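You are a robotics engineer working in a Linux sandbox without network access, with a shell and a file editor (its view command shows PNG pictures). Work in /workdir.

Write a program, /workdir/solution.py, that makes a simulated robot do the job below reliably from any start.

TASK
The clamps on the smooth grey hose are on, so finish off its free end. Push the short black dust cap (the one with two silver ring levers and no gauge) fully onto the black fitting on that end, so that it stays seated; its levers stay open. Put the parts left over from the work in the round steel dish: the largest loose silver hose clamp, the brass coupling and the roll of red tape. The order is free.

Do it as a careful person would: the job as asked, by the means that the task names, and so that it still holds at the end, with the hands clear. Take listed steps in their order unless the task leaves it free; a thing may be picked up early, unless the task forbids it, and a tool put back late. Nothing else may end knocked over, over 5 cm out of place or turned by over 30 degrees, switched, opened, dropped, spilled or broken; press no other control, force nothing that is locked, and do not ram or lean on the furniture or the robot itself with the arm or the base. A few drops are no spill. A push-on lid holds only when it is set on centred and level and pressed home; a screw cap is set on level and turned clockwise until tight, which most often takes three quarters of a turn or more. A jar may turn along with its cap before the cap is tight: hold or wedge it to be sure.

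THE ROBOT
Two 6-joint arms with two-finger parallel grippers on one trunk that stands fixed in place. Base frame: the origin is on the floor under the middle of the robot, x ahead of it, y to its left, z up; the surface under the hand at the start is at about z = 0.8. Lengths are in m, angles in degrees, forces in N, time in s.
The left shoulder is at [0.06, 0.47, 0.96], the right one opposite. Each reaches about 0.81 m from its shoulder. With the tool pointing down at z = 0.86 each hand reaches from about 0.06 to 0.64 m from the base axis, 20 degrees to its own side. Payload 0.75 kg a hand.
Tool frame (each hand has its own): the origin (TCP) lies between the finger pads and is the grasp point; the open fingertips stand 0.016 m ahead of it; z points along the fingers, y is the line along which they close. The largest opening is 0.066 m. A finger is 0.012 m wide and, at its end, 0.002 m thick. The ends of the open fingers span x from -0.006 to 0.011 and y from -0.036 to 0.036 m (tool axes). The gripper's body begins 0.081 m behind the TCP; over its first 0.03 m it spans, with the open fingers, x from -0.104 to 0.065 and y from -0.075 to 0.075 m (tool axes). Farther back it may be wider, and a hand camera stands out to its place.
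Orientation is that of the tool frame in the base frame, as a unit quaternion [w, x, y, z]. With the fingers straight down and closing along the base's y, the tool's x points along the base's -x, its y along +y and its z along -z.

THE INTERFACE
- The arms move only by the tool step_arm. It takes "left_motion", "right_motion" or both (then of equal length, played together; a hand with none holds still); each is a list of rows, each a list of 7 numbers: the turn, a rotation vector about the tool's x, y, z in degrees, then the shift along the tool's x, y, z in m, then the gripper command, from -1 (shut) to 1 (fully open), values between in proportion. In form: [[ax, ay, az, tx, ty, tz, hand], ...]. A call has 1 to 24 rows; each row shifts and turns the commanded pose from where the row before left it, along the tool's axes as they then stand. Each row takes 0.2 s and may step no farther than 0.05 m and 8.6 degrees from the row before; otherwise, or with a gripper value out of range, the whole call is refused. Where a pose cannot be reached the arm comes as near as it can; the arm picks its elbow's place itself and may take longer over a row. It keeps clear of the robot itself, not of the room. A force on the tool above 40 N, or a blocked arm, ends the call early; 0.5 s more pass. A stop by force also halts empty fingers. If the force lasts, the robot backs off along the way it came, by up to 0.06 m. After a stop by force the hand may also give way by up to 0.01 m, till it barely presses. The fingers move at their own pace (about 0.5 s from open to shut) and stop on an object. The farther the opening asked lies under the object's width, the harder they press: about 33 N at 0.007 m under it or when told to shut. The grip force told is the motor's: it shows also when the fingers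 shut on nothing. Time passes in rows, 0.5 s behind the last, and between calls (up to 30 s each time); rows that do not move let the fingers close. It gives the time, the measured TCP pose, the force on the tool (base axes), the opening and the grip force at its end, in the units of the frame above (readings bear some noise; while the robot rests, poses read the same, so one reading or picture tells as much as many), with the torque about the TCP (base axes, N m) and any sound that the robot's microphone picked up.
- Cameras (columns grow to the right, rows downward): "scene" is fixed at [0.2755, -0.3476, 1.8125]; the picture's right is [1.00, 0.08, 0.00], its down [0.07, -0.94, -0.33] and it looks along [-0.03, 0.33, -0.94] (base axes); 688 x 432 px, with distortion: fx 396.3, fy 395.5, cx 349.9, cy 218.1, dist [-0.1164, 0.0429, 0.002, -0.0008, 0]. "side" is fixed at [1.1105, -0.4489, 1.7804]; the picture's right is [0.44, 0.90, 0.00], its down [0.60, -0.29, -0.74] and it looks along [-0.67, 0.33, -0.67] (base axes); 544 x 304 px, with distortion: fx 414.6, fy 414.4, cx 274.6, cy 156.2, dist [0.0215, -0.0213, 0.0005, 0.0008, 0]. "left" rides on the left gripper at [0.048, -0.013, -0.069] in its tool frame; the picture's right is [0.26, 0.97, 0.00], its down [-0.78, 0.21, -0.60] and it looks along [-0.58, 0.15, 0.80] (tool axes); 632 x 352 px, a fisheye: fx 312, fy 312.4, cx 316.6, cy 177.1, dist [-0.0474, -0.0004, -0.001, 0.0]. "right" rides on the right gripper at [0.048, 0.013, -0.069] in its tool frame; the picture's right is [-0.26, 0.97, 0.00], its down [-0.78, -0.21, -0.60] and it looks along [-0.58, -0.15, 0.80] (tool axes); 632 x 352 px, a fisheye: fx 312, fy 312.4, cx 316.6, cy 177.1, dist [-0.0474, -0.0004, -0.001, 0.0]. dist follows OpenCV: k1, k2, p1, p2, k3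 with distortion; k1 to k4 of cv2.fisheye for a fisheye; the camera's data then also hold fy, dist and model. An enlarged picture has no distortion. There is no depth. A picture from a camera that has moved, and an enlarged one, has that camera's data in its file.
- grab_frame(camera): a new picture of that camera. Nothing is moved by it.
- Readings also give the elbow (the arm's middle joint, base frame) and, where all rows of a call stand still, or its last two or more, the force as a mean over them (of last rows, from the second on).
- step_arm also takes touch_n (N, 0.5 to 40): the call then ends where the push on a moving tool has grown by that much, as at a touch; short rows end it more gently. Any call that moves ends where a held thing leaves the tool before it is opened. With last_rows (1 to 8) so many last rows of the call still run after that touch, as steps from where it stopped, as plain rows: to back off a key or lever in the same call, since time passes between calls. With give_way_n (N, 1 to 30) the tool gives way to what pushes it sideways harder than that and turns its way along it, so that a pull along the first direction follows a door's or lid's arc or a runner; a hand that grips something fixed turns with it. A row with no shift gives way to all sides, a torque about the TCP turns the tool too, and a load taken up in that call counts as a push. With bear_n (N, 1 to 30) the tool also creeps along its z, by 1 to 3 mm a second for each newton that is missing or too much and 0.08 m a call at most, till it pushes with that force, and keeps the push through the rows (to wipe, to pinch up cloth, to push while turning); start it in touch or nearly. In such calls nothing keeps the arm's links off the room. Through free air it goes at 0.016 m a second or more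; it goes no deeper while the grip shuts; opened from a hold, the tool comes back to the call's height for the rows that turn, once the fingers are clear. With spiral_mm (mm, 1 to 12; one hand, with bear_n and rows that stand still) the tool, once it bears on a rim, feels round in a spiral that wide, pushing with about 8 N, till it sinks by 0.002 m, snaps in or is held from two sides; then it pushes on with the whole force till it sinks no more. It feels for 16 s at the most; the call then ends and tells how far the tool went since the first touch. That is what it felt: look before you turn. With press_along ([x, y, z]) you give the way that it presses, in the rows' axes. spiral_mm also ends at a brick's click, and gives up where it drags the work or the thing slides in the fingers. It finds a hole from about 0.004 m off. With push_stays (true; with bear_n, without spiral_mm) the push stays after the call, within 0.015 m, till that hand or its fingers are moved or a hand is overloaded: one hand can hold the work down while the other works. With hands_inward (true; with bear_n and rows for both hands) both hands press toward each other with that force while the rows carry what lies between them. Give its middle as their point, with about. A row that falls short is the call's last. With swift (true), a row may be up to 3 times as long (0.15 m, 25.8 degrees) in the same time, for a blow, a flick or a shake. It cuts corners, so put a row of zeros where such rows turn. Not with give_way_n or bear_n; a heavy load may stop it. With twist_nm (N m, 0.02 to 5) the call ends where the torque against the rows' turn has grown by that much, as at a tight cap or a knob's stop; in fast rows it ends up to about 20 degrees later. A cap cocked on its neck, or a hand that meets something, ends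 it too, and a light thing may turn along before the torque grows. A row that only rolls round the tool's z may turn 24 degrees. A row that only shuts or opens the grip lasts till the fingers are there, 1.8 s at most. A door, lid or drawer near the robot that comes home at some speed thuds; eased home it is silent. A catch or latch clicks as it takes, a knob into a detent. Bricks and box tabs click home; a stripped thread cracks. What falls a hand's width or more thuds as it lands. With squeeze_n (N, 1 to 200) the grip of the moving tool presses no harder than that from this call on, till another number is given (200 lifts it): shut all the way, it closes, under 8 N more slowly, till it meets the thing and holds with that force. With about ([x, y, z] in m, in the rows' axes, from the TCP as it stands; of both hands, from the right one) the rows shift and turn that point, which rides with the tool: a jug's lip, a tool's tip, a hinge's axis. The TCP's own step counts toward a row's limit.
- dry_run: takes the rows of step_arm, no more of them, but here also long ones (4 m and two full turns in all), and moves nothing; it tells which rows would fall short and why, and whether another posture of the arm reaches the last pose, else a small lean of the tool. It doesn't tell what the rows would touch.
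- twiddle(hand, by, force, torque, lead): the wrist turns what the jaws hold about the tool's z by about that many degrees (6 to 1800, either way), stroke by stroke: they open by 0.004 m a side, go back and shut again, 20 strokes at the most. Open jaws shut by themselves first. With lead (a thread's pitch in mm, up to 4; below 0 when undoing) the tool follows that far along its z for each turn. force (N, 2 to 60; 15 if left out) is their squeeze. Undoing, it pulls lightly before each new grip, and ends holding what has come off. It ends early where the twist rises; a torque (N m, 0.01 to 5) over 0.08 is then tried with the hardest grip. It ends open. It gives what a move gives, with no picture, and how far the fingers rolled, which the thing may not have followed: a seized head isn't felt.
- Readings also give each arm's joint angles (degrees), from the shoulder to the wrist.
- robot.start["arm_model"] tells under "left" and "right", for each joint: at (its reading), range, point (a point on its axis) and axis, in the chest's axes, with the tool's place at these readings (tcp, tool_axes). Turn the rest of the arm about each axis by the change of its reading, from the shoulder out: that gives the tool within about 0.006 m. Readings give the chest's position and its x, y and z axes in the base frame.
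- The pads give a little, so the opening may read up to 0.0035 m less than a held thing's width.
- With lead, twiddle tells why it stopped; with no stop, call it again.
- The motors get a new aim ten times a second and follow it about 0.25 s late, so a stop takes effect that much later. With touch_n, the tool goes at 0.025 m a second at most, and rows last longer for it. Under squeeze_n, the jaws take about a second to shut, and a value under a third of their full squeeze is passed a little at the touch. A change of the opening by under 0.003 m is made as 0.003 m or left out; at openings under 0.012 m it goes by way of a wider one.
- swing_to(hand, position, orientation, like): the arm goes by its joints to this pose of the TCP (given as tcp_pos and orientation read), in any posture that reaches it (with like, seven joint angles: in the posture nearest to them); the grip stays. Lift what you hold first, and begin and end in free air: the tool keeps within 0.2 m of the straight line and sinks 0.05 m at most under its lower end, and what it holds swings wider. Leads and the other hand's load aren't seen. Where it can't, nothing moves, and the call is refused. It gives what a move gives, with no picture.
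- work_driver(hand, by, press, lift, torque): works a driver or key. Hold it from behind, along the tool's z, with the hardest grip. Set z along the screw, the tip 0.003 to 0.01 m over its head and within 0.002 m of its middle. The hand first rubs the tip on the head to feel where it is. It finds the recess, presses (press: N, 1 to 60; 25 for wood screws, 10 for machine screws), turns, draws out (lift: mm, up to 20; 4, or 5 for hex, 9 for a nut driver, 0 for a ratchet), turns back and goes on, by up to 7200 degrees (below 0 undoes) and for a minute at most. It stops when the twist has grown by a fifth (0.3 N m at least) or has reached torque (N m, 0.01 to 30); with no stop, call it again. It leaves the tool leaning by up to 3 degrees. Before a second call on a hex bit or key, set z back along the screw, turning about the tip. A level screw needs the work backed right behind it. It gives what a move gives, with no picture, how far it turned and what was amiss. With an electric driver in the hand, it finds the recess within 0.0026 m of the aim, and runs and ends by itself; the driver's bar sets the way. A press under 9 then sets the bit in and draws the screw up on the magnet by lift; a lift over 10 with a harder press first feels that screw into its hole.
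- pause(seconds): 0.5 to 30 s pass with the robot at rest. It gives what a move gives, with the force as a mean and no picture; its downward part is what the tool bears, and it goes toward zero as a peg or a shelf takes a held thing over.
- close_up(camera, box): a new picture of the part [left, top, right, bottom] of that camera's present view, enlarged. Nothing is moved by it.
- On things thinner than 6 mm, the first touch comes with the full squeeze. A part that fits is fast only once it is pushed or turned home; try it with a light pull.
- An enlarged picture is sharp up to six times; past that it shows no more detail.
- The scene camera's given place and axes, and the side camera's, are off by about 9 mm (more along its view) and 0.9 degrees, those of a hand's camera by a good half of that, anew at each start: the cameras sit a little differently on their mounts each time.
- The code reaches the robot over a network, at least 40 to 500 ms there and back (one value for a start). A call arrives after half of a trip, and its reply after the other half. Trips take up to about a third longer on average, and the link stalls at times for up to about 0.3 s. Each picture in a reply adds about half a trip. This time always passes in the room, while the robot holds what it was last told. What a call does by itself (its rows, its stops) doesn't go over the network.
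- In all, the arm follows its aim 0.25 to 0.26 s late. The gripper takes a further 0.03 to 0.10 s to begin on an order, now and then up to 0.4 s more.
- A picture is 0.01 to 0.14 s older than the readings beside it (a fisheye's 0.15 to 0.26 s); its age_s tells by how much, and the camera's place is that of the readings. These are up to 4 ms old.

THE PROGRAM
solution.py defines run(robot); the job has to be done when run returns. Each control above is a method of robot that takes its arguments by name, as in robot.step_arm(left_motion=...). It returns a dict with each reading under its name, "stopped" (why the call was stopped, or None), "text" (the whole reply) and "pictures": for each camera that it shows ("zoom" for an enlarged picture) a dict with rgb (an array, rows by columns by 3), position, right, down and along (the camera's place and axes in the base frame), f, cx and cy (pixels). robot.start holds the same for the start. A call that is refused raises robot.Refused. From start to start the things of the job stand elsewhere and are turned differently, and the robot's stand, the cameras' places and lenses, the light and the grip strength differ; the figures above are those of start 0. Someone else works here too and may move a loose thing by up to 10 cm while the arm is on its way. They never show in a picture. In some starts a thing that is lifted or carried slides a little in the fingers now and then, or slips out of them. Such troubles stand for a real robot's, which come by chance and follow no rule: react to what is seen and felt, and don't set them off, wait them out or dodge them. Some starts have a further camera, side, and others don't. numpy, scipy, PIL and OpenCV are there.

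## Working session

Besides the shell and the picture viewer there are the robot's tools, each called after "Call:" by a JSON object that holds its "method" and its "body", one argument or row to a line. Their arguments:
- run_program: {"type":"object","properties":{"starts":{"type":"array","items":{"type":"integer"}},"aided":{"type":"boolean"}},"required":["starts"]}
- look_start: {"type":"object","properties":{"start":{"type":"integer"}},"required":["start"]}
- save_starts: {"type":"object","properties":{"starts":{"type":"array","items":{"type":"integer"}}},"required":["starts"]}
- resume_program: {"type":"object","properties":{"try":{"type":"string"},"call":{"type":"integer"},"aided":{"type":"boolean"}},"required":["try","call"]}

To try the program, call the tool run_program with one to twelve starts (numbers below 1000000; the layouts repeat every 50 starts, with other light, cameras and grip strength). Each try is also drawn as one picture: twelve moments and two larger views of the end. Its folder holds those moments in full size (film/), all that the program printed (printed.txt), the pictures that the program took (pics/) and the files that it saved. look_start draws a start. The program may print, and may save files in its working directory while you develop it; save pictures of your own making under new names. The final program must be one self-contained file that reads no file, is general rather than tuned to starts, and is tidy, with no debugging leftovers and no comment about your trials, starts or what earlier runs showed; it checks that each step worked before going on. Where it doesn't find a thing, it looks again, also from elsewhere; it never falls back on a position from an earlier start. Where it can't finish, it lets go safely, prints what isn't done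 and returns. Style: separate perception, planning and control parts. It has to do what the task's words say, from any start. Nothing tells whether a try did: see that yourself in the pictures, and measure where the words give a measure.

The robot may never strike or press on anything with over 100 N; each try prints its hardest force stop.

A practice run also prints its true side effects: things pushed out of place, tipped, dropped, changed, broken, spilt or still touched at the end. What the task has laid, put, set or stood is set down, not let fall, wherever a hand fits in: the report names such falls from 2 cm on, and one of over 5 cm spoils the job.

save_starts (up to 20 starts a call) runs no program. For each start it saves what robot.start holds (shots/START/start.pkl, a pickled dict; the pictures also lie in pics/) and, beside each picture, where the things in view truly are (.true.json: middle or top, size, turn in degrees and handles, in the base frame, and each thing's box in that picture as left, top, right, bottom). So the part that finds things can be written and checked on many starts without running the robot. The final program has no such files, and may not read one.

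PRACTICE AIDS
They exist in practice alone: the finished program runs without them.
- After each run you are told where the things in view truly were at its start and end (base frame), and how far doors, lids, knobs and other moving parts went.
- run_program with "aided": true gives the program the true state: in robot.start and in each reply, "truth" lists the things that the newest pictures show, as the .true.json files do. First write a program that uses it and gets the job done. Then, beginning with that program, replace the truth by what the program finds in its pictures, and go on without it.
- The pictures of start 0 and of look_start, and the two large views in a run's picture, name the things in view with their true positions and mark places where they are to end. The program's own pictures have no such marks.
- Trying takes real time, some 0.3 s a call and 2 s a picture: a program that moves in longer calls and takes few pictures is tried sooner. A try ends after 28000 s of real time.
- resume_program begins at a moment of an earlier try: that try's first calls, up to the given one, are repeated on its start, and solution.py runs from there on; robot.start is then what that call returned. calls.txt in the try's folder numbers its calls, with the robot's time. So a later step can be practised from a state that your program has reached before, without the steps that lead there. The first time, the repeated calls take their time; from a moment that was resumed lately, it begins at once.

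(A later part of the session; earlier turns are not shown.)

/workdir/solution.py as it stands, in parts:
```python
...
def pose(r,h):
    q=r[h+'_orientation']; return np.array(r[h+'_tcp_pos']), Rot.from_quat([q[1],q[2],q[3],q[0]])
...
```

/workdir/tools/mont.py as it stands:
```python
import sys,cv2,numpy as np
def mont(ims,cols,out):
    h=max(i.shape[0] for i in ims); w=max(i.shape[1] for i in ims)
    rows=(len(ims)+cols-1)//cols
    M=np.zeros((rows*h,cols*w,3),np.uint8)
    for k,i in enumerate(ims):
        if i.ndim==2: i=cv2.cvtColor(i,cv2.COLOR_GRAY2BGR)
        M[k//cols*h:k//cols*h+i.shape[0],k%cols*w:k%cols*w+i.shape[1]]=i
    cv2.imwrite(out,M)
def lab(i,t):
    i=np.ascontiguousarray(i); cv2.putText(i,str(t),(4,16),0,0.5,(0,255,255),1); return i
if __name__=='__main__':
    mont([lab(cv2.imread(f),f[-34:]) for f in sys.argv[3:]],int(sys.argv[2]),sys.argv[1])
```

View /workdir/v/a.png

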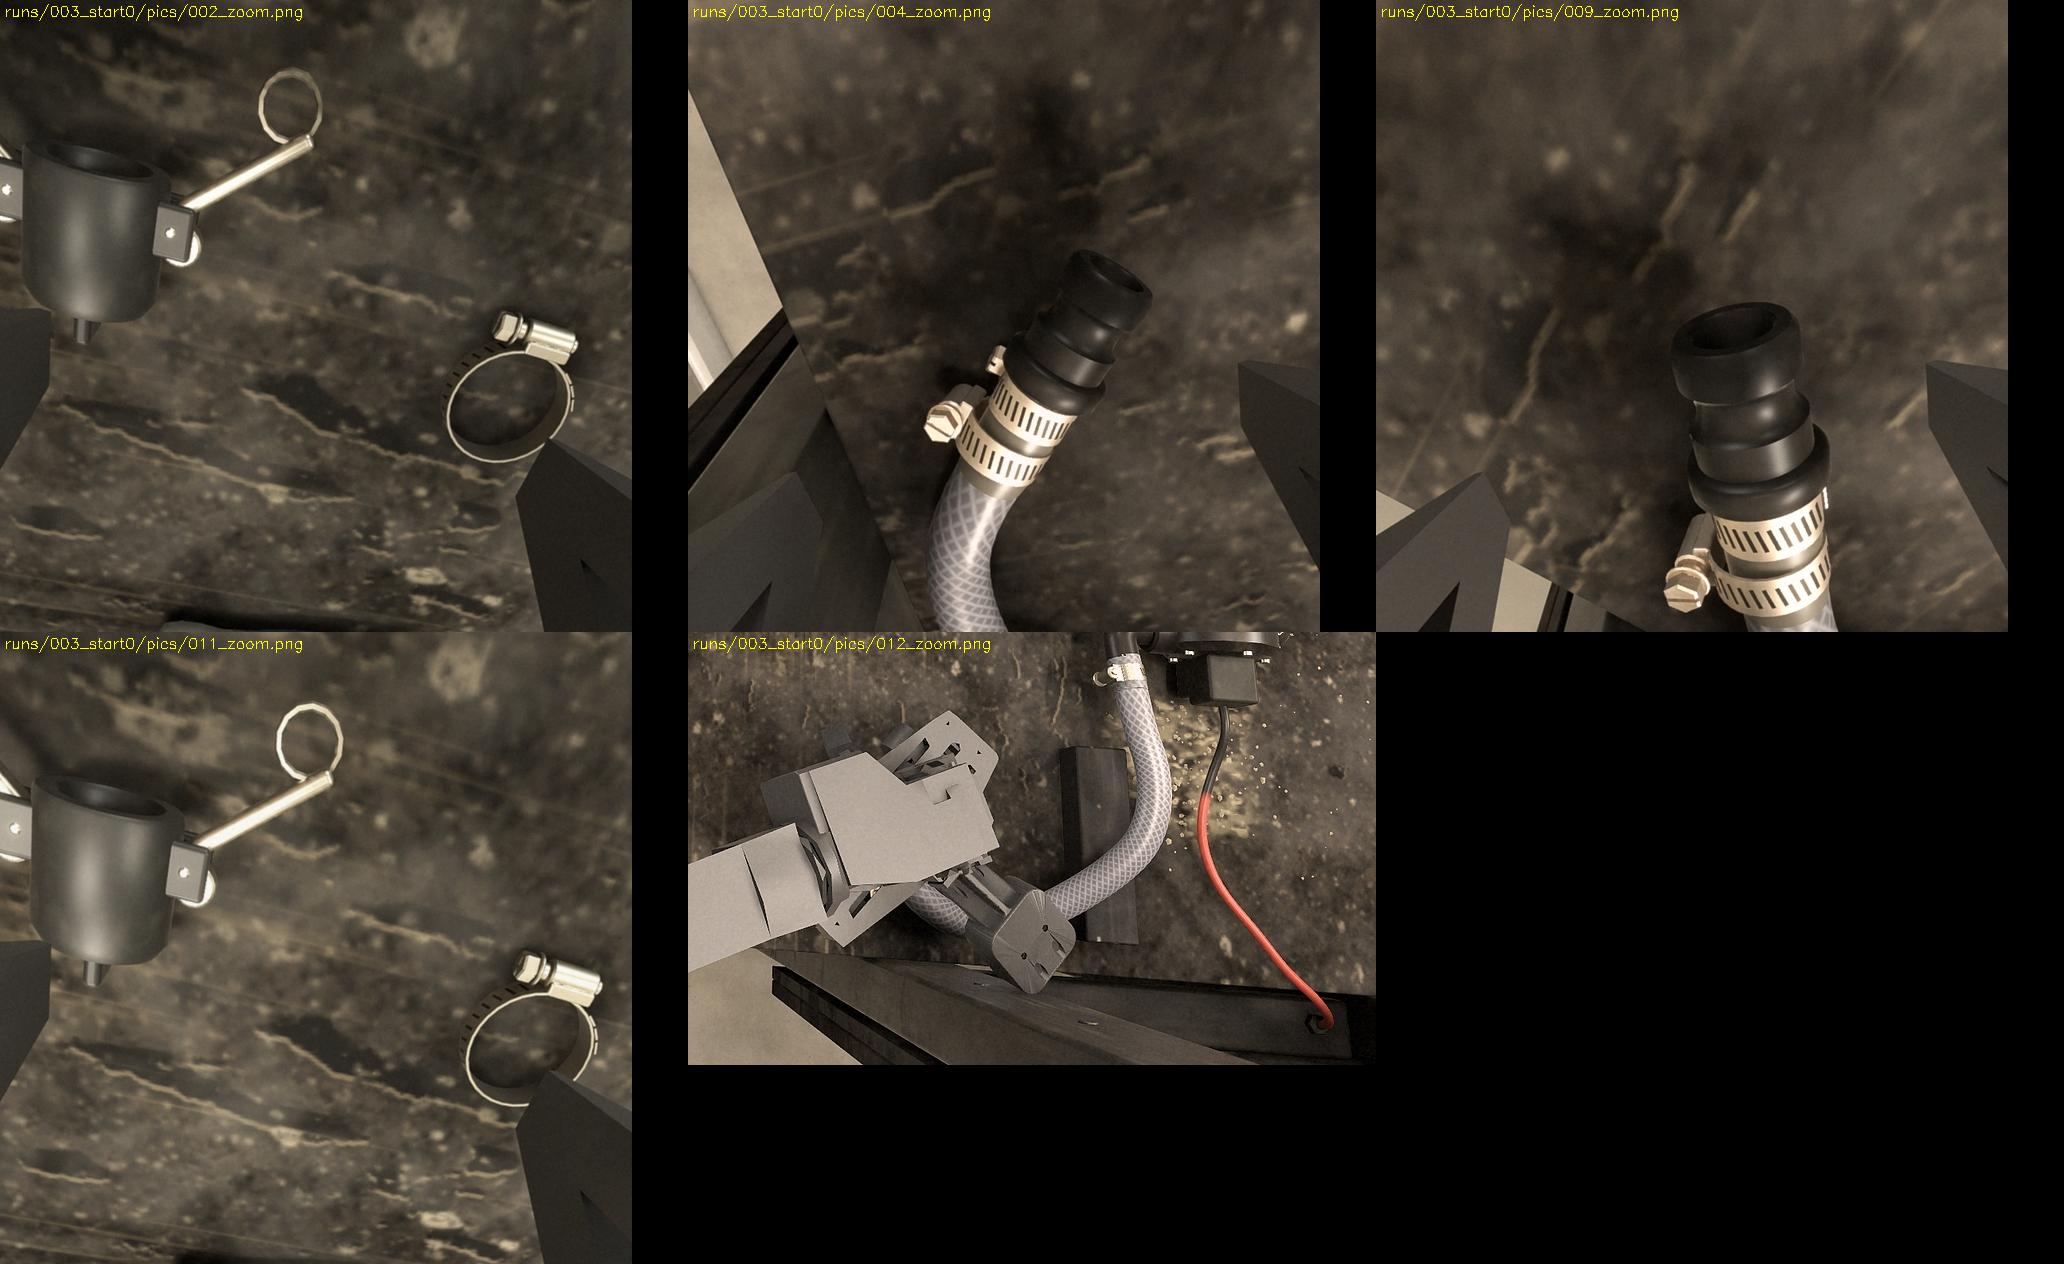

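View /workdir/runs/003_start0/film.png

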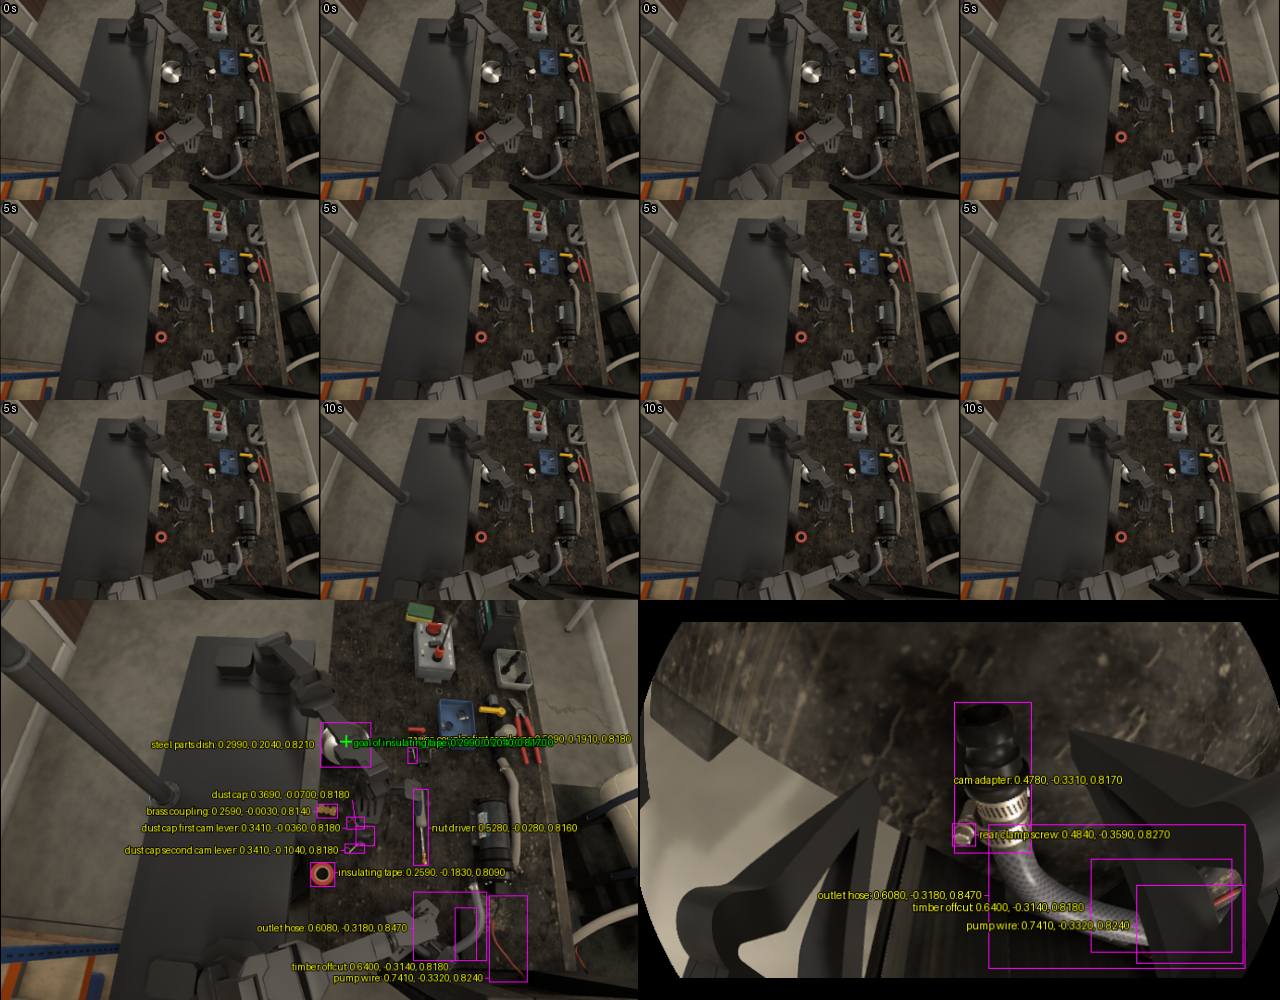

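```bash
cd /workdir; mkdir -p src; cat > src/10_geometry.py <<'E'
import cv2
import numpy as np
from scipy import ndimage
from scipy.optimize import least_squares
from scipy.spatial.transform import Rotation

# ---------------------------------------------------------------------------
# Geometry
# ---------------------------------------------------------------------------

UP = np.array([0.0, 0.0, 1.0])


def unit(v):
    v = np.asarray(v, float)
    return v / np.maximum(np.linalg.norm(v, axis=-1, keepdims=True), 1e-12)


def heading(degrees):
    """The level unit vector with this bearing."""
    a = np.radians(degrees)
    return np.array([np.cos(a), np.sin(a), 0.0])


def bearing(v):
    return float(np.degrees(np.arctan2(v[1], v[0])))


def wrap(degrees, period=360.0):
    return (degrees + period / 2) % period - period / 2


def angle_between(a, b):
    return float(np.degrees(np.arccos(np.clip(unit(a) @ unit(b), -1, 1))))


def turn(axis, degrees):
    return Rotation.from_rotvec(unit(axis) * np.radians(degrees)).as_matrix()


def turn_onto(a, b):
    """The least rotation that takes direction a to direction b."""
    return turn(np.cross(a, b), angle_between(a, b))


class Pose:
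    """A rigid motion; pose @ pose chains them and pose(points) applies one."""

    def __init__(self, p=(0, 0, 0), R=None):
        self.p = np.array(p, float)
        self.R = np.eye(3) if R is None else np.array(R, float)

    def __matmul__(self, other):
        return Pose(self.p + self.R @ other.p, self.R @ other.R)

    def __call__(self, points):
        return np.asarray(points, float) @ self.R.T + self.p

    @staticmethod
    def from_vector(v):
        return Pose(v[:3], Rotation.from_rotvec(v[3:6]).as_matrix())

    def vector(self):
        return np.r_[self.p, Rotation.from_matrix(self.R).as_rotvec()]

    def inv(self):
        return Pose(-self.R.T @ self.p, self.R.T)

    def shifted(self, by):
        return Pose(self.p + by, self.R)

    def turned(self, R, about=None):
        about = self.p if about is None else about
        return Pose(about + R @ (self.p - about), R @ self.R)

    def gap_to(self, other):
        """Distance and angle in degrees to another pose."""
        angle = Rotation.from_matrix(self.R.T @ other.R).magnitude()
        return float(np.linalg.norm(other.p - self.p)), float(np.degrees(angle))

    def toward(self, other, share):
        rotvec = Rotation.from_matrix(self.R.T @ other.R).as_rotvec()
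        return Pose(self.p + share * (other.p - self.p),
                    self.R @ Rotation.from_rotvec(share * rotvec).as_matrix())


def frame(p, x, z=UP):
    """The pose at p with this x axis and its z axis as near to z as can be."""
    x = unit(x)
    y = unit(np.cross(z, x))
    return Pose(p, np.column_stack([x, y, np.cross(x, y)]))


class View:
    """A picture with its lens and the camera's pose (x right, y down, z ahead)."""

    def __init__(self, picture):
        self.rgb = np.asarray(picture["rgb"])
        self.height, self.width = self.rgb.shape[:2]
        axes = np.column_stack([picture["right"], picture["down"], picture["along"]])
        self.pose = Pose(picture["position"], Rotation.from_matrix(axes).as_matrix())
        self.f = np.array([picture["f"], picture.get("fy", picture["f"])], float)
        self.c = np.array([picture["cx"], picture["cy"]], float)
        self.model = picture.get("model") if picture.get("dist") is not None else None
        self.dist = np.array(picture["dist"], float) if self.model else None

    def project(self, points):
        """Pixels of points; those behind the camera come out far off the picture."""
        q = (np.asarray(points, float) - self.pose.p) @ self.pose.R
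        ahead = q[..., 2:] > 1e-3
        xy = q[..., :2] / np.where(ahead, q[..., 2:], 1.0)
        r2 = np.sum(xy * xy, -1, keepdims=True)
        if self.model == "fisheye":
            r = np.sqrt(r2) + 1e-9
            t = np.arctan(r)
            xy = xy * t * np.polyval(np.r_[self.dist[3::-1], 1.0], t * t) / r
        elif self.model:
            k1, k2, p1, p2, k3 = self.dist
            x, y = xy[..., :1], xy[..., 1:]
            xy = xy * (1 + r2 * (k1 + r2 * (k2 + r2 * k3))) + np.concatenate(
                [2 * p1 * x * y + p2 * (r2 + 2 * x * x), p1 * (r2 + 2 * y * y) + 2 * p2 * x * y], -1)
            ahead = ahead & (r2 < 2.0)
        return np.where(ahead, xy * self.f + self.c, -1e4)

    def rays(self, pixels):
        pixels = np.asarray(pixels, float)
        xy = ((pixels - self.c) / self.f).reshape(-1, 1, 2)
        if self.model == "fisheye":
            xy = cv2.fisheye.undistortPoints(xy, np.eye(3), self.dist[:4])
        elif self.model:
            xy = cv2.undistortPoints(xy, np.eye(3), self.dist)
        xy = xy.reshape(pixels.shape)
        return unit(np.concatenate([xy, np.ones_like(xy[..., :1])], -1)) @ self.pose.R.T

    def on_level(self, pixels, z):
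        rays = self.rays(pixels)
        return self.pose.p + rays * (z - self.pose.p[2]) / rays[..., 2:]

    def shows(self, pixels, margin=2):
        u, v = pixels[..., 0], pixels[..., 1]
        return (u >= margin) & (v >= margin) & (u < self.width - 1 - margin) & (v < self.height - 1 - margin)


def sample(image, pixels):
    """Bilinear samples of an image at an array of pixels with two leading axes."""
    pixels = np.asarray(pixels, np.float32)
    return cv2.remap(image, pixels[..., 0], pixels[..., 1], cv2.INTER_LINEAR)
E
cat > tools/dev.py <<'E'
import sys,glob,json,pickle,os
sys.path.insert(0,'/workdir/tools')
from mont import mont,lab
for _f in sorted(glob.glob('/workdir/src/[0-8]*.py')): exec(compile(open(_f).read(),_f,'exec'))
np.set_printoptions(precision=4,suppress=True,linewidth=170)
def start(s): return pickle.load(open(f'/workdir/shots/{s}/start.pkl','rb'))
def truth(s,cam='*'):
    T={}
    for f in glob.glob(f'/workdir/shots/{s}/pics/000_{cam}.true.json'):
        for t in json.load(open(f))['things']: T[t['name']]=t
    return T
def loadpic(f):
    d=json.load(open(f[:-4]+'.json')); d['rgb']=cv2.imread(f)[...,::-1].copy(); return d
def ortho(v,x0,x1,y0,y1,z,res=0.001,grid=0.05):
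    # picture up = +x, left = +y
    xs=np.arange(x1,x0,-res); ys=np.arange(y1,y0,-res)
    P=np.stack(np.broadcast_arrays(xs[:,None],ys[None,:],z),-1)
    im=sample(v.rgb,v.project(P))[...,::-1].copy()
    im=(255*(im/255.)**0.6).astype(np.uint8)
    if grid:
        for x in np.arange(np.ceil(x0/grid)*grid,x1,grid):
            for y in np.arange(np.ceil(y0/grid)*grid,y1,grid):
                cv2.circle(im,(int(round((y1-y)/res)),int(round((x1-x)/res))),1,(0,255,0),-1)
            cv2.putText(im,'%.2f'%x,(0,int((x1-x)/res)),0,0.35,(0,255,0))
        for y in np.arange(np.ceil(y0/grid)*grid,y1,grid*2): cv2.putText(im,'%.2f'%y,(int((y1-y)/res)-12,im.shape[0]-3),0,0.35,(0,255,0))
    return im
E
cat > /tmp/a.py <<'E'
exec(open('/workdir/tools/dev.py').read())
ims=[]
for s in [0,9,7,27]:
    v=View(start(s)['pictures']['scene']); ims.append(lab(ortho(v,0.15,0.85,-0.55,0.45,0.8,0.00125),s))
mont(ims,2,'v/a.png')
for s in range(40):
    T=truth(s)
    for n in ['hose clamp']:
        if n in T: print(s,T[n])
    print(s, T['nut driver']['centre'],T['nut driver']['yaw'],T['gauge coupler']['centre'],T['gauge coupler']['yaw']) if s<8 else 0
# hand camera errors from boxes
for s in range(12):
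  for cam in ['left','right']:
    v=View(start(s)['pictures'][cam]); T=truth(s,cam); A=[];B=[]
    for n in ['wide hose clamp','insulating tape','brass coupling','dust cap','cam adapter','steel parts dish','dust cap first cam lever','dust cap second cam lever','wide clamp screw','rear clamp screw']:
        if n in T and 'box' in T[n]:
            b=T[n]['box']; A.append(T[n]['centre']); B.append([(b[0]+b[2])/2,(b[1]+b[3])/2])
    if len(A)<4: continue
    A=np.array(A);B=np.array(B); P0=v.pose
    def res(x):
        v.pose=Pose(P0.p+x[:3],Rotation.from_rotvec(x[3:]).as_matrix()@P0.R); return np.r_[(v.project(A)-B).ravel()/2,x[:3]/0.008]
    r=least_squares(res,np.zeros(6),loss='soft_l1'); print(s,cam,len(A),r.x[:3]*1000,np.degrees(r.x[3:]),np.abs(r.fun).mean()*2)
E
python3 /tmp/a.py
```

```text
0 [0.528, -0.028, 0.816] 94.0 [0.532, 0.24, 0.827] -177.0
1 [0.528, 0.072, 0.816] 94.0 [0.532, 0.34, 0.827] -177.0
2 [0.528, 0.022, 0.816] 94.0 [0.532, 0.29, 0.827] -177.0
3 {'name': 'hose clamp', 'centre': [0.622, 0.31, 0.809], 'size': [0.037, 0.029, 0.011], 'yaw': -170.0, 'tilt': 0, 'foot_top_z': [0.804, 0.815], 'box': [381, 261, 401, 275]}
3 [0.528, -0.028, 0.816] 94.0 [0.532, 0.24, 0.827] -177.0
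4 {'name': 'hose clamp', 'centre': [0.622, 0.36, 0.809], 'size': [0.037, 0.029, 0.011], 'yaw': -170.0, 'tilt': 0, 'foot_top_z': [0.804, 0.815], 'box': [415, 269, 436, 282]}
4 [0.528, 0.022, 0.816] 94.0 [0.532, 0.29, 0.827] -177.0
5 [0.528, 0.022, 0.816] 94.0 [0.532, 0.29, 0.827] -177.0
6 [0.528, 0.022, 0.816] 94.0 [0.532, 0.29, 0.827] -177.0
7 [0.528, -0.028, 0.816] 94.0 [0.532, 0.24, 0.827] -177.0
19 {'name': 'hose clamp', 'centre': [0.622, 0.31, 0.809], 'size': [0.037, 0.029, 0.011], 'yaw': -170.0, 'tilt': 0, 'foot_top_z': [0.804, 0.815], 'box': [351, 269, 372, 281]}
20 {'name': 'hose clamp', 'centre': [0.672, 0.311, 0.809], 'size': [0.037, 0.029, 0.011], 'yaw': -170.0, 'tilt': 0, 'foot_top_z': [0.804, 0.815], 'box': [365, 288, 383, 297]}
21 {'name': 'hose clamp', 'centre': [0.622, 0.36, 0.809], 'size': [0.037, 0.029, 0.011], 'yaw': -170.0, 'tilt': 0, 'foot_top_z': [0.804, 0.815], 'box': [411, 290, 425, 303]}
30 {'name': 'hose clamp', 'centre': [0.622, 0.31, 0.809], 'size': [0.037, 0.029, 0.011], 'yaw': -170.0, 'tilt': 0, 'foot_top_z': [0.804, 0.815], 'box': [387, 265, 408, 278]}
37 {'name': 'hose clamp', 'centre': [0.672, 0.36, 0.809], 'size': [0.037, 0.029, 0.011], 'yaw': -170.0, 'tilt': 0, 'foot_top_z': [0.804, 0.815], 'box': [335, 262, 354, 274]}
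0 left 10 [10.7279  8.8415 -7.6079] [ 0.5521  1.5547 -0.0085] 1.4343640139509821
0 right 9 [  0.1478 -11.5154   3.5211] [-0.9867  2.6221 -0.0929] 2.510578431646188
1 left 9 [1.0216 6.8985 4.3724] [-1.8505  0.9945 -0.8656] 1.0121974659814394
1 right 10 [-1.8862  0.9024  0.7218] [-0.3872  0.2988  2.4246] 1.997685961577287
2 left 9 [-3.0646  4.4471 -1.6964] [-0.4664 -0.9322  0.8808] 1.3124090264360289
2 right 9 [-0.8832  2.4667 -4.9004] [-0.9521 -2.3247 -1.3463] 1.9350036695715749
3 left 10 [1.1112 3.1091 3.7283] [-0.1502 -0.1244  3.4877] 1.0709432474225955
3 right 9 [ 4.8212 -5.5523 -3.7999] [-3.0878 -1.7513 -2.5375] 1.8597313893359921
4 left 10 [ 3.5707  0.9343 -1.4311] [-1.8398  0.8019  0.3392] 0.8896443855914009
4 right 8 [ 1.4972 -7.4247 -3.7357] [ 1.9328  2.0309 -0.5813] 1.3260596118065158
5 left 9 [-0.6717 -1.7667 -1.6827] [-1.6104 -2.2183  1.9124] 0.9215036099950298
5 right 9 [-0.5796  6.7446 -7.5184] [ 1.4356 -1.1832 -1.9371] 2.043103810784751
6 left 8 [0.5538 3.2714 5.0694] [ 0.4555  0.7689 -0.6674] 1.8896900954048086
6 right 8 [ 1.657  -6.526  -1.6542] [-0.8487 -0.6955 -0.5591] 2.5833503811509093
7 left 9 [ 4.4987  3.0695 -1.3611] [ 0.2919 -1.0769  0.1258] 0.9449923801067692
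7 right 10 [ 4.6892 -6.0547 -3.8741] [ 0.0487 -0.9702  0.3862] 1.9524248546428709
8 left 7 [ 3.5489  1.4002 -6.7279] [ 1.3354 -4.1172  2.7577] 3.064939491711075
8 right 7 [ -9.5387 -21.3811  -0.5829] [ 1.8729 -2.4879  2.4723] 2.590316169855843
9 left 8 [7.5172 5.0548 4.8385] [-3.0286  3.0702  0.4117] 3.8776974411020935
9 right 8 [-27.2275 -10.6279   0.9195] [ 4.354  -5.2509 -1.3165] 2.2930182503999434
10 left 9 [-3.226   2.6452  1.5385] [ 1.6801 -0.3797 -3.643 ] 1.0011308306757247
10 right 7 [ 1.6853 -0.2991 -8.7597] [-1.7344 -2.357  -2.9049] 0.9140390304371742
11 left 9 [-11.3124   7.4429   1.0434] [-2.7844 -2.4089 -0.4118] 1.6677519517638726
11 right 10 [-2.5474 -3.5763  5.9608] [-1.9169  0.3933  1.6982] 2.0004052800923837
```

View /workdir/v/a.png

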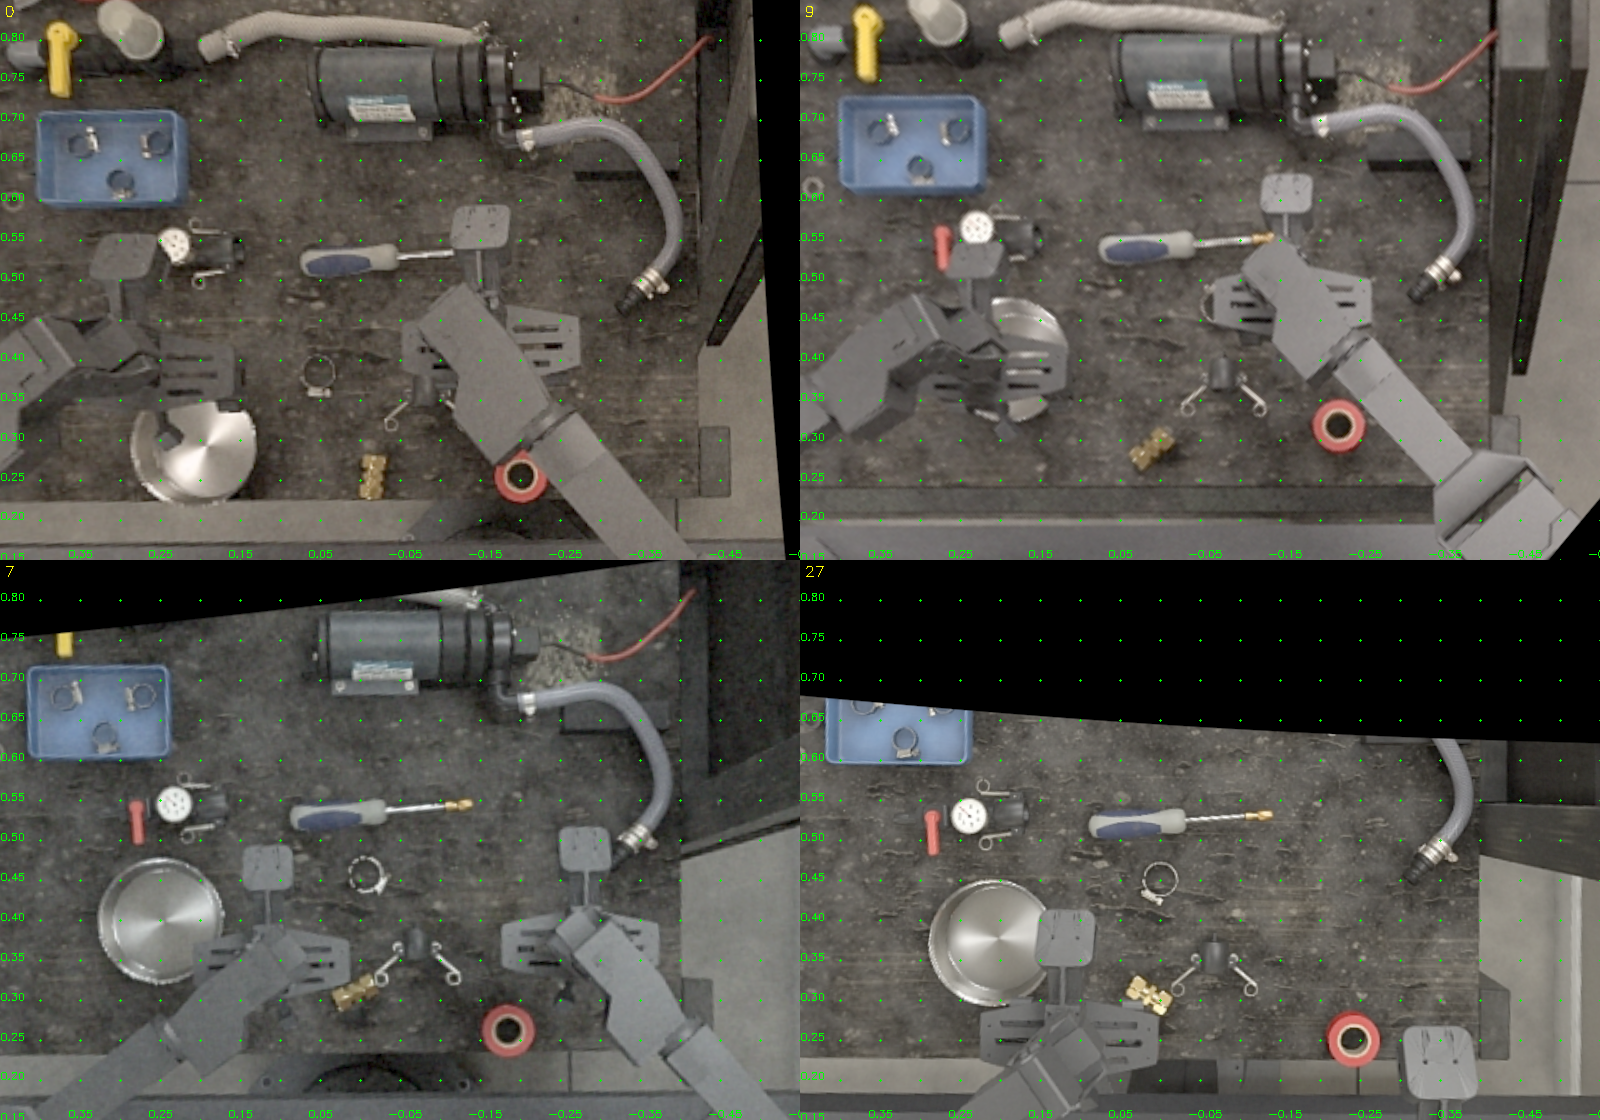

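```bash
cd /workdir; cat > src/50_control.py <<'E'


# ---------------------------------------------------------------------------
# Control
# ---------------------------------------------------------------------------

FULL_OPENING = 0.066


class Arm:
    """What is known of one arm: its readings and the pose that it was last told."""

    def __init__(self, name, reply):
        self.name = name
        self.grip = 1.0
        self.read(reply)
        self.aim = self.pose

    def read(self, reply):
        w, x, y, z = reply[self.name + "_orientation"]
        self.pose = Pose(reply[self.name + "_tcp_pos"], Rotation.from_quat([x, y, z, w]).as_matrix())
        self.width = reply[self.name + "_gripper_width"]
        self.force = np.array(reply.get(self.name + "_mean force", reply[self.name + "_ft_force"]))
        self.joints = np.array(reply[self.name + "_joint angles"])


def row_between(a, b, grip):
    step = (a.inv() @ b).vector()
    return [*np.degrees(step[3:]).tolist(), *step[:3].tolist(), float(grip)]


def rows_needed(a, b, pace):
    distance, angle = a.gap_to(b)
    return max(1, int(np.ceil(max(distance / pace, angle / 8.0) - 1e-6)))


class Rig:
    """The robot's arms and cameras, driven in the base frame."""

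    def __init__(self, robot):
        self.robot = robot
        self.left, self.right = Arm("left", robot.start), Arm("right", robot.start)
        self.arms = (self.left, self.right)
        self.reply = robot.start

    def take(self, reply):
        self.reply = reply
        for arm in self.arms:
            arm.read(reply)
        return reply

    def play(self, paths, **options):
        """Plays equally long lists of poses; False where the robot did not get through them."""
        count = len(next(iter(paths.values())))
        for first in range(0, count, 24):
            motions = {}
            for arm, path in paths.items():
                poses = [arm.aim] + path[first:first + 24]
                motions[arm.name + "_motion"] = [row_between(a, b, arm.grip) for a, b in zip(poses, poses[1:])]
                arm.aim = poses[-1]
            reply = self.take(self.robot.step_arm(**motions, **options))
            if reply["stopped"] or "out of reach" in reply["text"]:
                for arm in paths:
                    arm.aim = arm.pose
                return False
        return True

    def move(self, arm, *goals, pace=0.035, **options):
        path, last = [], arm.aim
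        for goal in goals:
            count = rows_needed(last, goal, pace)
            path += [last.toward(goal, (i + 1) / count) for i in range(count)]
            last = goal
        return self.play({arm: path}, **options)

    def move_both(self, left_goal, right_goal, pace=0.035, **options):
        goals = {self.left: left_goal, self.right: right_goal}
        count = max(rows_needed(arm.aim, goal, pace) for arm, goal in goals.items())
        return self.play({arm: [arm.aim.toward(goal, (i + 1) / count) for i in range(count)]
                          for arm, goal in goals.items()}, **options)

    def settle(self, arm, goal, within=0.0008, tries=4):
        """Leads the soft arm on until it reads the goal."""
        for _ in range(tries):
            distance, angle = arm.pose.gap_to(goal)
            if distance < within and angle < 0.8:
                break
            aim = Pose(arm.aim.p + goal.p - arm.pose.p, goal.R @ arm.pose.R.T @ arm.aim.R)
            if aim.gap_to(goal)[0] > 0.03 or not self.move(arm, aim):
                return False
        return True

    def set_grip(self, arm, opening, squeeze=200):
        arm.grip = float(np.clip(2 * opening / FULL_OPENING - 1, -1, 1))
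        return self.play({arm: [arm.aim] * 3}, squeeze_n=squeeze)

    def rest(self, seconds=0.5):
        return self.take(self.robot.pause(seconds=seconds))

    def picture(self, camera):
        return View(self.robot.grab_frame(camera=camera)["pictures"][camera])

    def close_up(self, camera, box):
        return View(self.robot.close_up(camera=camera, box=[int(round(b)) for b in box])["pictures"]["zoom"])


def hand_pose(p, camera_side, pitch=0.0, roll=0.0):
    """Fingers down, the camera's side on that bearing; pitch leans the hand to that side, roll about it."""
    x = heading(camera_side)
    upright = frame(p, x, -UP)
    return upright.turned(turn(x, roll) @ turn(np.cross(UP, x), pitch))
E
cat > tools/wrap.py <<'E'


import pickle as _pickle
class _Rec:
    def __init__(s, robot):
        s._r = robot; s.start = robot.start; s.Refused = robot.Refused; s.log = [('start', {}, _slim(robot.start))]; s.n = 0
    def __getattr__(s, name):
        def f(**k):
            r = getattr(s._r, name)(**k); s.log.append((name, k, _slim(r)))
            if r.get('stopped') or 'out of reach' in r['text'] or 'sound' in r['text'] or 'heard' in r['text']:
                print('   [%d] %s' % (len(s.log) - 1, name), r.get('stopped'), [l for l in r['text'].split('\n') if not l.startswith(('left_', 'right_', 'chest', 'clock', 'left joints', 'right joints'))])
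            return r
        return f
def _slim(r):
    r = dict(r)
    r['pictures'] = {c: {k: v for k, v in p.items() if k != 'rgb'} for c, p in r.get('pictures', {}).items()}
    return r
_run = run
def run(robot):
    np.set_printoptions(precision=4, suppress=True, linewidth=170)
    rec = _Rec(robot)
    try:
        _run(rec)
    finally:
        _pickle.dump(rec.log, open('log.pkl', 'wb'))
E
cat > tools/build.sh <<'E'
#!/bin/bash
# build.sh main.py [clean]
cd /workdir
cat src/[0-8]*.py $1 > solution.py
[ -z "$2" ] && cat tools/wrap.py >> solution.py
python3 -m py_compile solution.py && wc -l solution.py
E
chmod +x tools/build.sh; mkdir -p exp; cat > exp/e1.py <<'E'
def zoom_at(rig,cam,view,p,half):
    c=view.project(p); return rig.close_up(cam,[c[0]-half,c[1]-half,c[0]+half,c[1]+half])
def run(robot):
    rig=Rig(robot); L,R=rig.left,rig.right
    T={t['name']:t for t in robot.start['truth']}
    cap=np.array(T['dust cap']['centre']); ad=np.array(T['cam adapter']['centre'])
    sc=View(robot.start['pictures']['scene'])
    def go(a,g):
        ok=rig.move(a,g); e=a.pose.p-g.p; rig.settle(a,g); rig.rest(); print(a.name,ok,e*1000,(a.pose.p-g.p)*1000,a.pose.gap_to(g)[1],a.force,a.joints)
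    go(L,hand_pose([0.35,0.3,1.05],180))
    # gripper shape
    for P in [hand_pose([0.52,-0.15,1.1],180,90),hand_pose([0.52,-0.15,1.1],180,90).turned(turn([1,0,0],90))]:
        go(R,P); zoom_at(rig,'scene',sc,P([0,0,-0.09]),75)
    go(R,hand_pose([0.4,-0.2,1.0],180))
    for w in [0.066,0.045,0.025,0.0]:
        rig.set_grip(R,w); rig.set_grip(L,w); rig.rest(); print(R.width,L.width); rig.picture('right'); rig.picture('left')
    rig.set_grip(R,0.066); rig.set_grip(L,0.066)
    for side,pitch,roll,off in [(180,0,0,0.05),(180,0,0,0.08),(90,0,0,0.06),(230,0,0,0.06),(180,30,0,0.06),(180,-30,0,0.06)]:
        P=hand_pose(cap,side,pitch,roll); P=P@Pose([0.02,0,-off]); go(R,P)
        v=rig.picture('right'); zoom_at(rig,'right',v,cap+[-0.01,0,0],150)
    go(R,hand_pose([0.4,-0.2,1.0],180))
    for side,pitch,roll,off in [(138,0,0,0.06),(138,30,0,0.06),(90,20,0,0.06),(48,20,0,0.06),(48,45,0,0.07),(200,20,0,0.06)]:
        P=hand_pose(ad,side,pitch,roll); P=P@Pose([0.035,0,-off]); P.p[1]=max(P.p[1],ad[1]+(0.05 if side<160 and side>80 else 0.02)); go(R,P)
        v=rig.picture('right'); zoom_at(rig,'right',v,ad,110)
E
tools/build.sh exp/e1.py
```

```text
307 solution.py
```

Call:
{"method": "run_program", "body": {
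  "starts": [3],
  "aided": true
}}

```text
start 3: the program crashed; ended at 44 s after 47 calls; force stops 0; side effects: none; picture: runs/004_start3/film.png
truly, at the start (base frame, m): wide hose clamp middle [0.402, 0.062, 0.805], turned -176.0 degrees; steel parts dish middle [0.322, 0.229, 0.821], turned 62.0 degrees; cam adapter middle [0.478, -0.331, 0.817], turned -132.0 degrees; brass coupling middle [0.301, 0.01, 0.814], turned -174.0 degrees; insulating tape middle [0.258, -0.105, 0.809], turned -96.0 degrees; wide clamp screw middle [0.382, 0.048, 0.805], turned to -0.0 degrees (shut 0.0, open 720.0); dust cap first cam lever middle [0.341, -0.036, 0.818], turned to 125.0 degrees (shut 0.0, open 125.0); dust cap middle [0.369, -0.07, 0.818], turned 90.0 degrees; dust cap second cam lever middle [0.341, -0.104, 0.818], turned to 125.0 degrees (shut 0.0, open 125.0); gauge coupler first cam lever middle [0.509, 0.191, 0.818], turned to 0.0 degrees (shut 0.0, open 125.0); nut driver middle [0.528, -0.028, 0.816], turned 94.0 degrees; test valve lever middle [0.516, 0.265, 0.845], turned to 0.0 degrees (shut 0.0, open 90.0); gauge coupler middle [0.532, 0.24, 0.827], turned -177.0 degrees; gauge coupler second cam lever middle [0.56, 0.193, 0.818], turned to 0.0 degrees (shut 0.0, open 125.0); rear clamp screw middle [0.484, -0.359, 0.827], turned to 0.0 degrees (shut 0.0, open 1980.0); hose clamp middle [0.622, 0.31, 0.809], turned -170.0 degrees
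truly, at the end (base frame, m): wide hose clamp middle [0.402, 0.062, 0.805], turned -176.0 degrees; steel parts dish middle [0.322, 0.229, 0.821], turned 62.0 degrees; cam adapter middle [0.478, -0.331, 0.817], turned -132.0 degrees; brass coupling middle [0.301, 0.01, 0.814], turned -174.0 degrees; insulating tape middle [0.258, -0.105, 0.809], turned -96.0 degrees; dust cap middle [0.369, -0.07, 0.818], turned 90.0 degrees; dust cap second cam lever middle [0.341, -0.104, 0.818], turned to 125.0 degrees (shut 0.0, open 125.0); dust cap first cam lever middle [0.341, -0.036, 0.818], turned to 125.0 degrees (shut 0.0, open 125.0); wide clamp screw middle [0.382, 0.048, 0.805], turned to -0.0 degrees (shut 0.0, open 720.0); nut driver middle [0.528, -0.028, 0.816], turned 94.0 degrees; test valve lever middle [0.516, 0.265, 0.845], turned to 0.0 degrees (shut 0.0, open 90.0); gauge coupler middle [0.532, 0.24, 0.827], turned -177.0 degrees; gauge coupler first cam lever middle [0.509, 0.191, 0.818], turned to 0.0 degrees (shut 0.0, open 125.0); pump outlet clamp screw middle [0.634, -0.206, 0.855], turned to 630.0 degrees (shut 0.0, open 720.0); rear clamp screw middle [0.484, -0.359, 0.827], turned to 0.0 degrees (shut 0.0, open 1980.0); gauge coupler second cam lever middle [0.56, 0.193, 0.818], turned to 0.0 degrees (shut 0.0, open 125.0)
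truly, parts that move: wide clamp screw turns from 0 (shut) to 720 (open) degrees: -0 at the start, -0 to -0 on the way, -0 at the end; dust cap first cam lever turns from 0 (shut) to 125 (open) degrees: 125 at the start, 125 to 125 on the way, 125 at the end; dust cap second cam lever turns from 0 (shut) to 125 (open) degrees: 125 at the start, 125 to 125 on the way, 125 at the end; gauge coupler first cam lever turns from 0 (shut) to 125 (open) degrees: 0 at the start, 0 to 0 on the way, 0 at the end; test valve lever turns from 0 (shut) to 90 (open) degrees: 0 at the start, 0 to 0 on the way, 0 at the end; gauge coupler second cam lever turns from 0 (shut) to 125 (open) degrees: 0 at the start, 0 to 0 on the way, 0 at the end; rear clamp screw turns from 0 (shut) to 1980 (open) degrees: 0 at the start, 0 to 0 on the way, 0 at the end; pump outlet clamp screw turns from 0 (shut) to 720 (open) degrees: 630 at the start, 630 to 630 on the way, 630 at the end
left True [ 1.2 -1.  -2.7] [-0.2  0.4 -0.6] 0.4131639514332748 [10.04 -6.2   3.69] [30.2 -4.5  0.  97.3  0.3 87.1 29.9]
right True [-2.7  1.6  6.3] [0.4 0.4 0.4] 0.6583705679466415 [0.85 1.11 5.59] [  50.9   16.8    0.    99.3 -110.4   55.9  122.6]
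   [8] step_arm None ['right hand out of reach, approached as far as the arm can: row 8 (row 8: joint 6 at its end (1 is at the shoulder); short by 0.001 m and 6.0 degrees)']
   [9] step_arm None ['right hand out of reach, approached as far as the arm can: row 1 (row 1: joint 6 at its end (1 is at the shoulder); short by 0.001 m and 7.0 degrees)']
right False [ 0.6 -0.6 -3.1] [ 1.4 -0.8 -2.6] 35.4738912904119 [-6.94 -8.38 -2.66] [  50.8   16.8    0.    98.7 -108.    55.3  175.3]
right True [-0.6  4.2  4.6] [-0.2 -1.  -1.9] 0.4131639514332787 [-3.98 -4.09  0.21] [38.3 15.4  0.  81.5  0.1 83.6 38.3]
0.066 0.066
0.045 0.045
0.025 0.025
0.0 0.0
right True [1.3 1.5 4.7] [-0.6 -2.3 -4.2] 0.6170884657200036 [-1.37 -2.17 -1.79] [54.1 33.6  0.  78.6  0.  68.4 54.2]
Traceback (most recent call last):
  File "solution.py", line 305, in run
    _run(rec)
    ~~~~^^^^^
  File "solution.py", line 278, in run
    v=rig.picture('right'); zoom_at(rig,'right',v,cap+[-0.01,0,0],150)
                            ~~~~~~~^^^^^^^^^^^^^^^^^^^^^^^^^^^^^^^^^^^
  File "solution.py", line 260, in zoom_at
    c=view.project(p); return rig.close_up(cam,[c[0]-half,c[1]-half,c[0]+half,c[1]+half])
                              ~~~~~~~~~~~~^^^^^^^^^^^^^^^^^^^^^^^^^^^^^^^^^^^^^^^^^^^^^^^
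  File "solution.py", line 251, in close_up
    return View(self.robot.close_up(camera=camera, box=[int(round(b)) for b in box])["pictures"]["zoom"])
                ~~~~~~~~~~~~~~~~~~~^^^^^^^^^^^^^^^^^^^^^^^^^^^^^^^^^^^^^^^^^^^^^^^^^
  File "solution.py", line 291, in f
    r = getattr(s._r, name)(**k); s.log.append((name, k, _slim(r)))
Refused: -28 is not a number from 0 to 352
```

```bash
cd /workdir; python3 - <<'E'
import re
s=open('src/50_control.py').read()
s=s.replace('''    def close_up(self, camera, box):
        return View(self.robot.close_up(camera=camera, box=[int(round(b)) for b in box])["pictures"]["zoom"])
''','''    def close_up(self, camera, centre, half):
        """An enlargement of the square round this pixel, moved to lie within the camera's picture."""
        size = np.array(self.robot.start["pictures"][camera]["rgb"].shape[1::-1])
        half = int(min(half, size.min() // 2))
        u, v = np.clip(np.round(centre), half, size - half).astype(int).tolist()
        reply = self.robot.close_up(camera=camera, box=[u - half, v - half, u + half, v + half])
        return View(reply["pictures"]["zoom"])
''')
open('src/50_control.py','w').write(s)
s=open('exp/e1.py').read()
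s=s.replace("rig.close_up(cam,[c[0]-half,c[1]-half,c[0]+half,c[1]+half])","rig.close_up(cam,c,half)")
s=s.replace("hand_pose([0.52,-0.15,1.1],180,90).turned(turn([1,0,0],90))","hand_pose([0.52,-0.15,1.1],180,90).turned(turn([1,0,0],-90))")
open('exp/e1.py','w').write(s)
E
cat > tools/trace.py <<'E'
import sys,pickle,numpy as np
np.set_printoptions(precision=1,suppress=True,linewidth=200)
L=pickle.load(open(sys.argv[1]+'/log.pkl','rb')); a=int(sys.argv[3]); b=int(sys.argv[4])
for i,(n,k,r) in enumerate(L):
    if a<=i<=b and 'clock' in r:
        out=[]
        for h in sys.argv[2].split(','):
            m=k.get(h+'_motion'); out+=[h[0],len(m) if m else 0,np.array(m)[:,3:6].sum(0)*1000 if m else '',np.array(r[h+'_tcp_pos'])*1000,np.array(r[h+'_ft_force']),'w%.1f'%(r[h+'_gripper_width']*1000),r[h+'_gripper_force']]
        print(i,n[:5],r['clock'],*out,r['stopped'] or '')
E
python3 tools/trace.py runs/004_start3 right 0 48 | grep -v " r 0 .*w66.*None"; tools/build.sh exp/e1.py
```

```text
0 start 0.0 r 0  [ 306.6 -177.3 1120.9] [1.3 1.1 0.6] w66.0 0.1 
1 step_ 2.1 r 0  [ 306.7 -177.5 1120.9] [ 0.6 -1.1 -0.1] w66.0 0.1 
2 step_ 2.8 r 0  [ 306.7 -177.5 1120.9] [ 0.9 -0.2 -0.2] w66.0 0.0 
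3 pause 3.9 r 0  [ 306.7 -177.5 1120.9] [ 0.1 -1.1 -1.1] w66.0 0.1 
4 step_ 6.8 r 12 [-132.5   27.2  140.3] [ 517.3 -148.4 1106.3] [1.  0.2 6.1] w66.0 0.1 
5 step_ 7.6 r 1 [ 6.3 -1.6  2.7] [ 520.3 -149.5 1100.4] [1.2 2.1 4.9] w66.0 0.0 
6 pause 8.6 r 0  [ 520.4 -149.6 1100.4] [0.6 1.1 5.4] w66.0 0.2 
8 step_ 10.9 r 12 [-3.4  4.8 -2.7] [ 520.6 -150.6 1096.9] [-6.6 -8.5 -2.5] w66.0 0.0 
9 step_ 11.6 r 5 [-0.6  3.  -0.6] [ 521.2 -150.9 1097.2] [-6.1 -7.7 -3.3] w66.0 0.1 
10 pause 12.7 r 0  [ 521.4 -150.8 1097.4] [-7.6 -8.4 -2.4] w66.0 0.1 
12 step_ 16.0 r 13 [  96.2 -102.3  -28.6] [ 399.4 -195.8 1004.6] [-13.8 -10.3  -5.2] w66.0 0.1 
13 step_ 16.8 r 1 [-0.6 -4.2  4.6] [ 400.7 -198.4 1002.9] [-3.  -2.2  1.8] w66.0 0.1 
14 step_ 17.5 r 1 [ 0.7 -1.6  2.9] [ 401.7 -200.6 1001.3] [1.2 1.7 4.6] w66.0 0.2 
15 step_ 18.3 r 1 [1.7 0.6 1.3] [ 400.5 -201.6  998.2] [2.6 1.6 6.3] w66.0 0.1 
16 step_ 19.0 r 1 [ 0.5  1.6 -1.8] [ 399.8 -201.   998.1] [-3.8 -4.3  0.2] w66.0 0.1 
17 pause 20.1 r 0  [ 399.8 -201.   998.1] [-3.7 -4.1  1.2] w66.0 0.1 
18 step_ 21.2 r 3 [0. 0. 0.] [ 399.8 -201.   998.1] [-3.7 -3.9 -0.1] w66.0 0.0 
19 step_ 22.4 r 0  [ 399.8 -201.   998.1] [-3.6 -3.5  0.2] w66.0 0.1 
20 pause 23.4 r 0  [ 399.8 -201.   998.1] [-4.2 -4.4  0.6] w66.0 0.1 
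23 step_ 24.9 r 3 [0. 0. 0.] [ 399.8 -200.9  996. ] [2.9 2.2 2.8] w45.0 0.0 
24 step_ 26.3 r 0  [ 399.8 -200.9  996. ] [2.5 1.5 2.9] w45.0 0.1 
25 pause 27.3 r 0  [ 399.8 -200.9  996. ] [2.9 1.7 2.7] w45.0 0.1 
28 step_ 28.8 r 3 [0. 0. 0.] [ 399.5 -200.7  996. ] [-4.3 -3.5 -2. ] w25.0 0.0 
29 step_ 30.2 r 0  [ 399.5 -200.7  996. ] [-4.6 -3.4 -1.4] w25.0 0.1 
30 pause 31.2 r 0  [ 399.5 -200.7  996. ] [-4.4 -4.5 -1.4] w25.0 0.0 
33 step_ 32.7 r 3 [0. 0. 0.] [ 399.3 -200.4  996.1] [1.8 1.  2.6] w0.0 25.9 
34 step_ 34.1 r 0  [ 399.3 -200.4  996.1] [3.1 1.  3.3] w0.0 25.9 
35 pause 35.2 r 0  [ 399.3 -200.4  996.1] [1.  1.5 3. ] w0.0 25.9 
38 step_ 36.9 r 3 [0. 0. 0.] [ 398.4 -200.9  996.1] [-9.7 -6.6 -4.5] w65.9 0.0 
39 step_ 38.4 r 0  [ 398.4 -200.9  996.1] [-10.1  -6.9  -4. ] w65.9 0.0 
40 step_ 40.2 r 6 [ 48.  134.5 124.3] [350.3 -68.5 872.7] [ -9.  -13.2   1.1] w65.9 0.0 
41 step_ 40.9 r 1 [ 1.3 -1.5  4.7] [350.8 -66.7 870.3] [-2.8 -3.6  3.3] w65.9 0.0 
42 step_ 41.7 r 1 [ 1.8 -3.3  2.3] [348.8 -68.3 866.8] [0.9 3.4 3.4] w65.9 0.0 
43 step_ 42.4 r 1 [-0.2 -1.7 -1.2] [348.1 -71.8 863.8] [4.4 7.9 3. ] w65.9 0.1 
44 step_ 43.2 r 1 [-0.8  1.8 -4.2] [348.4 -72.3 863.7] [-0.7 -1.4 -0.7] w65.9 0.0 
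45 pause 44.2 r 0  [348.4 -72.3 863.8] [-0.9 -1.5 -2. ] w65.9 0.0 
312 solution.py
```

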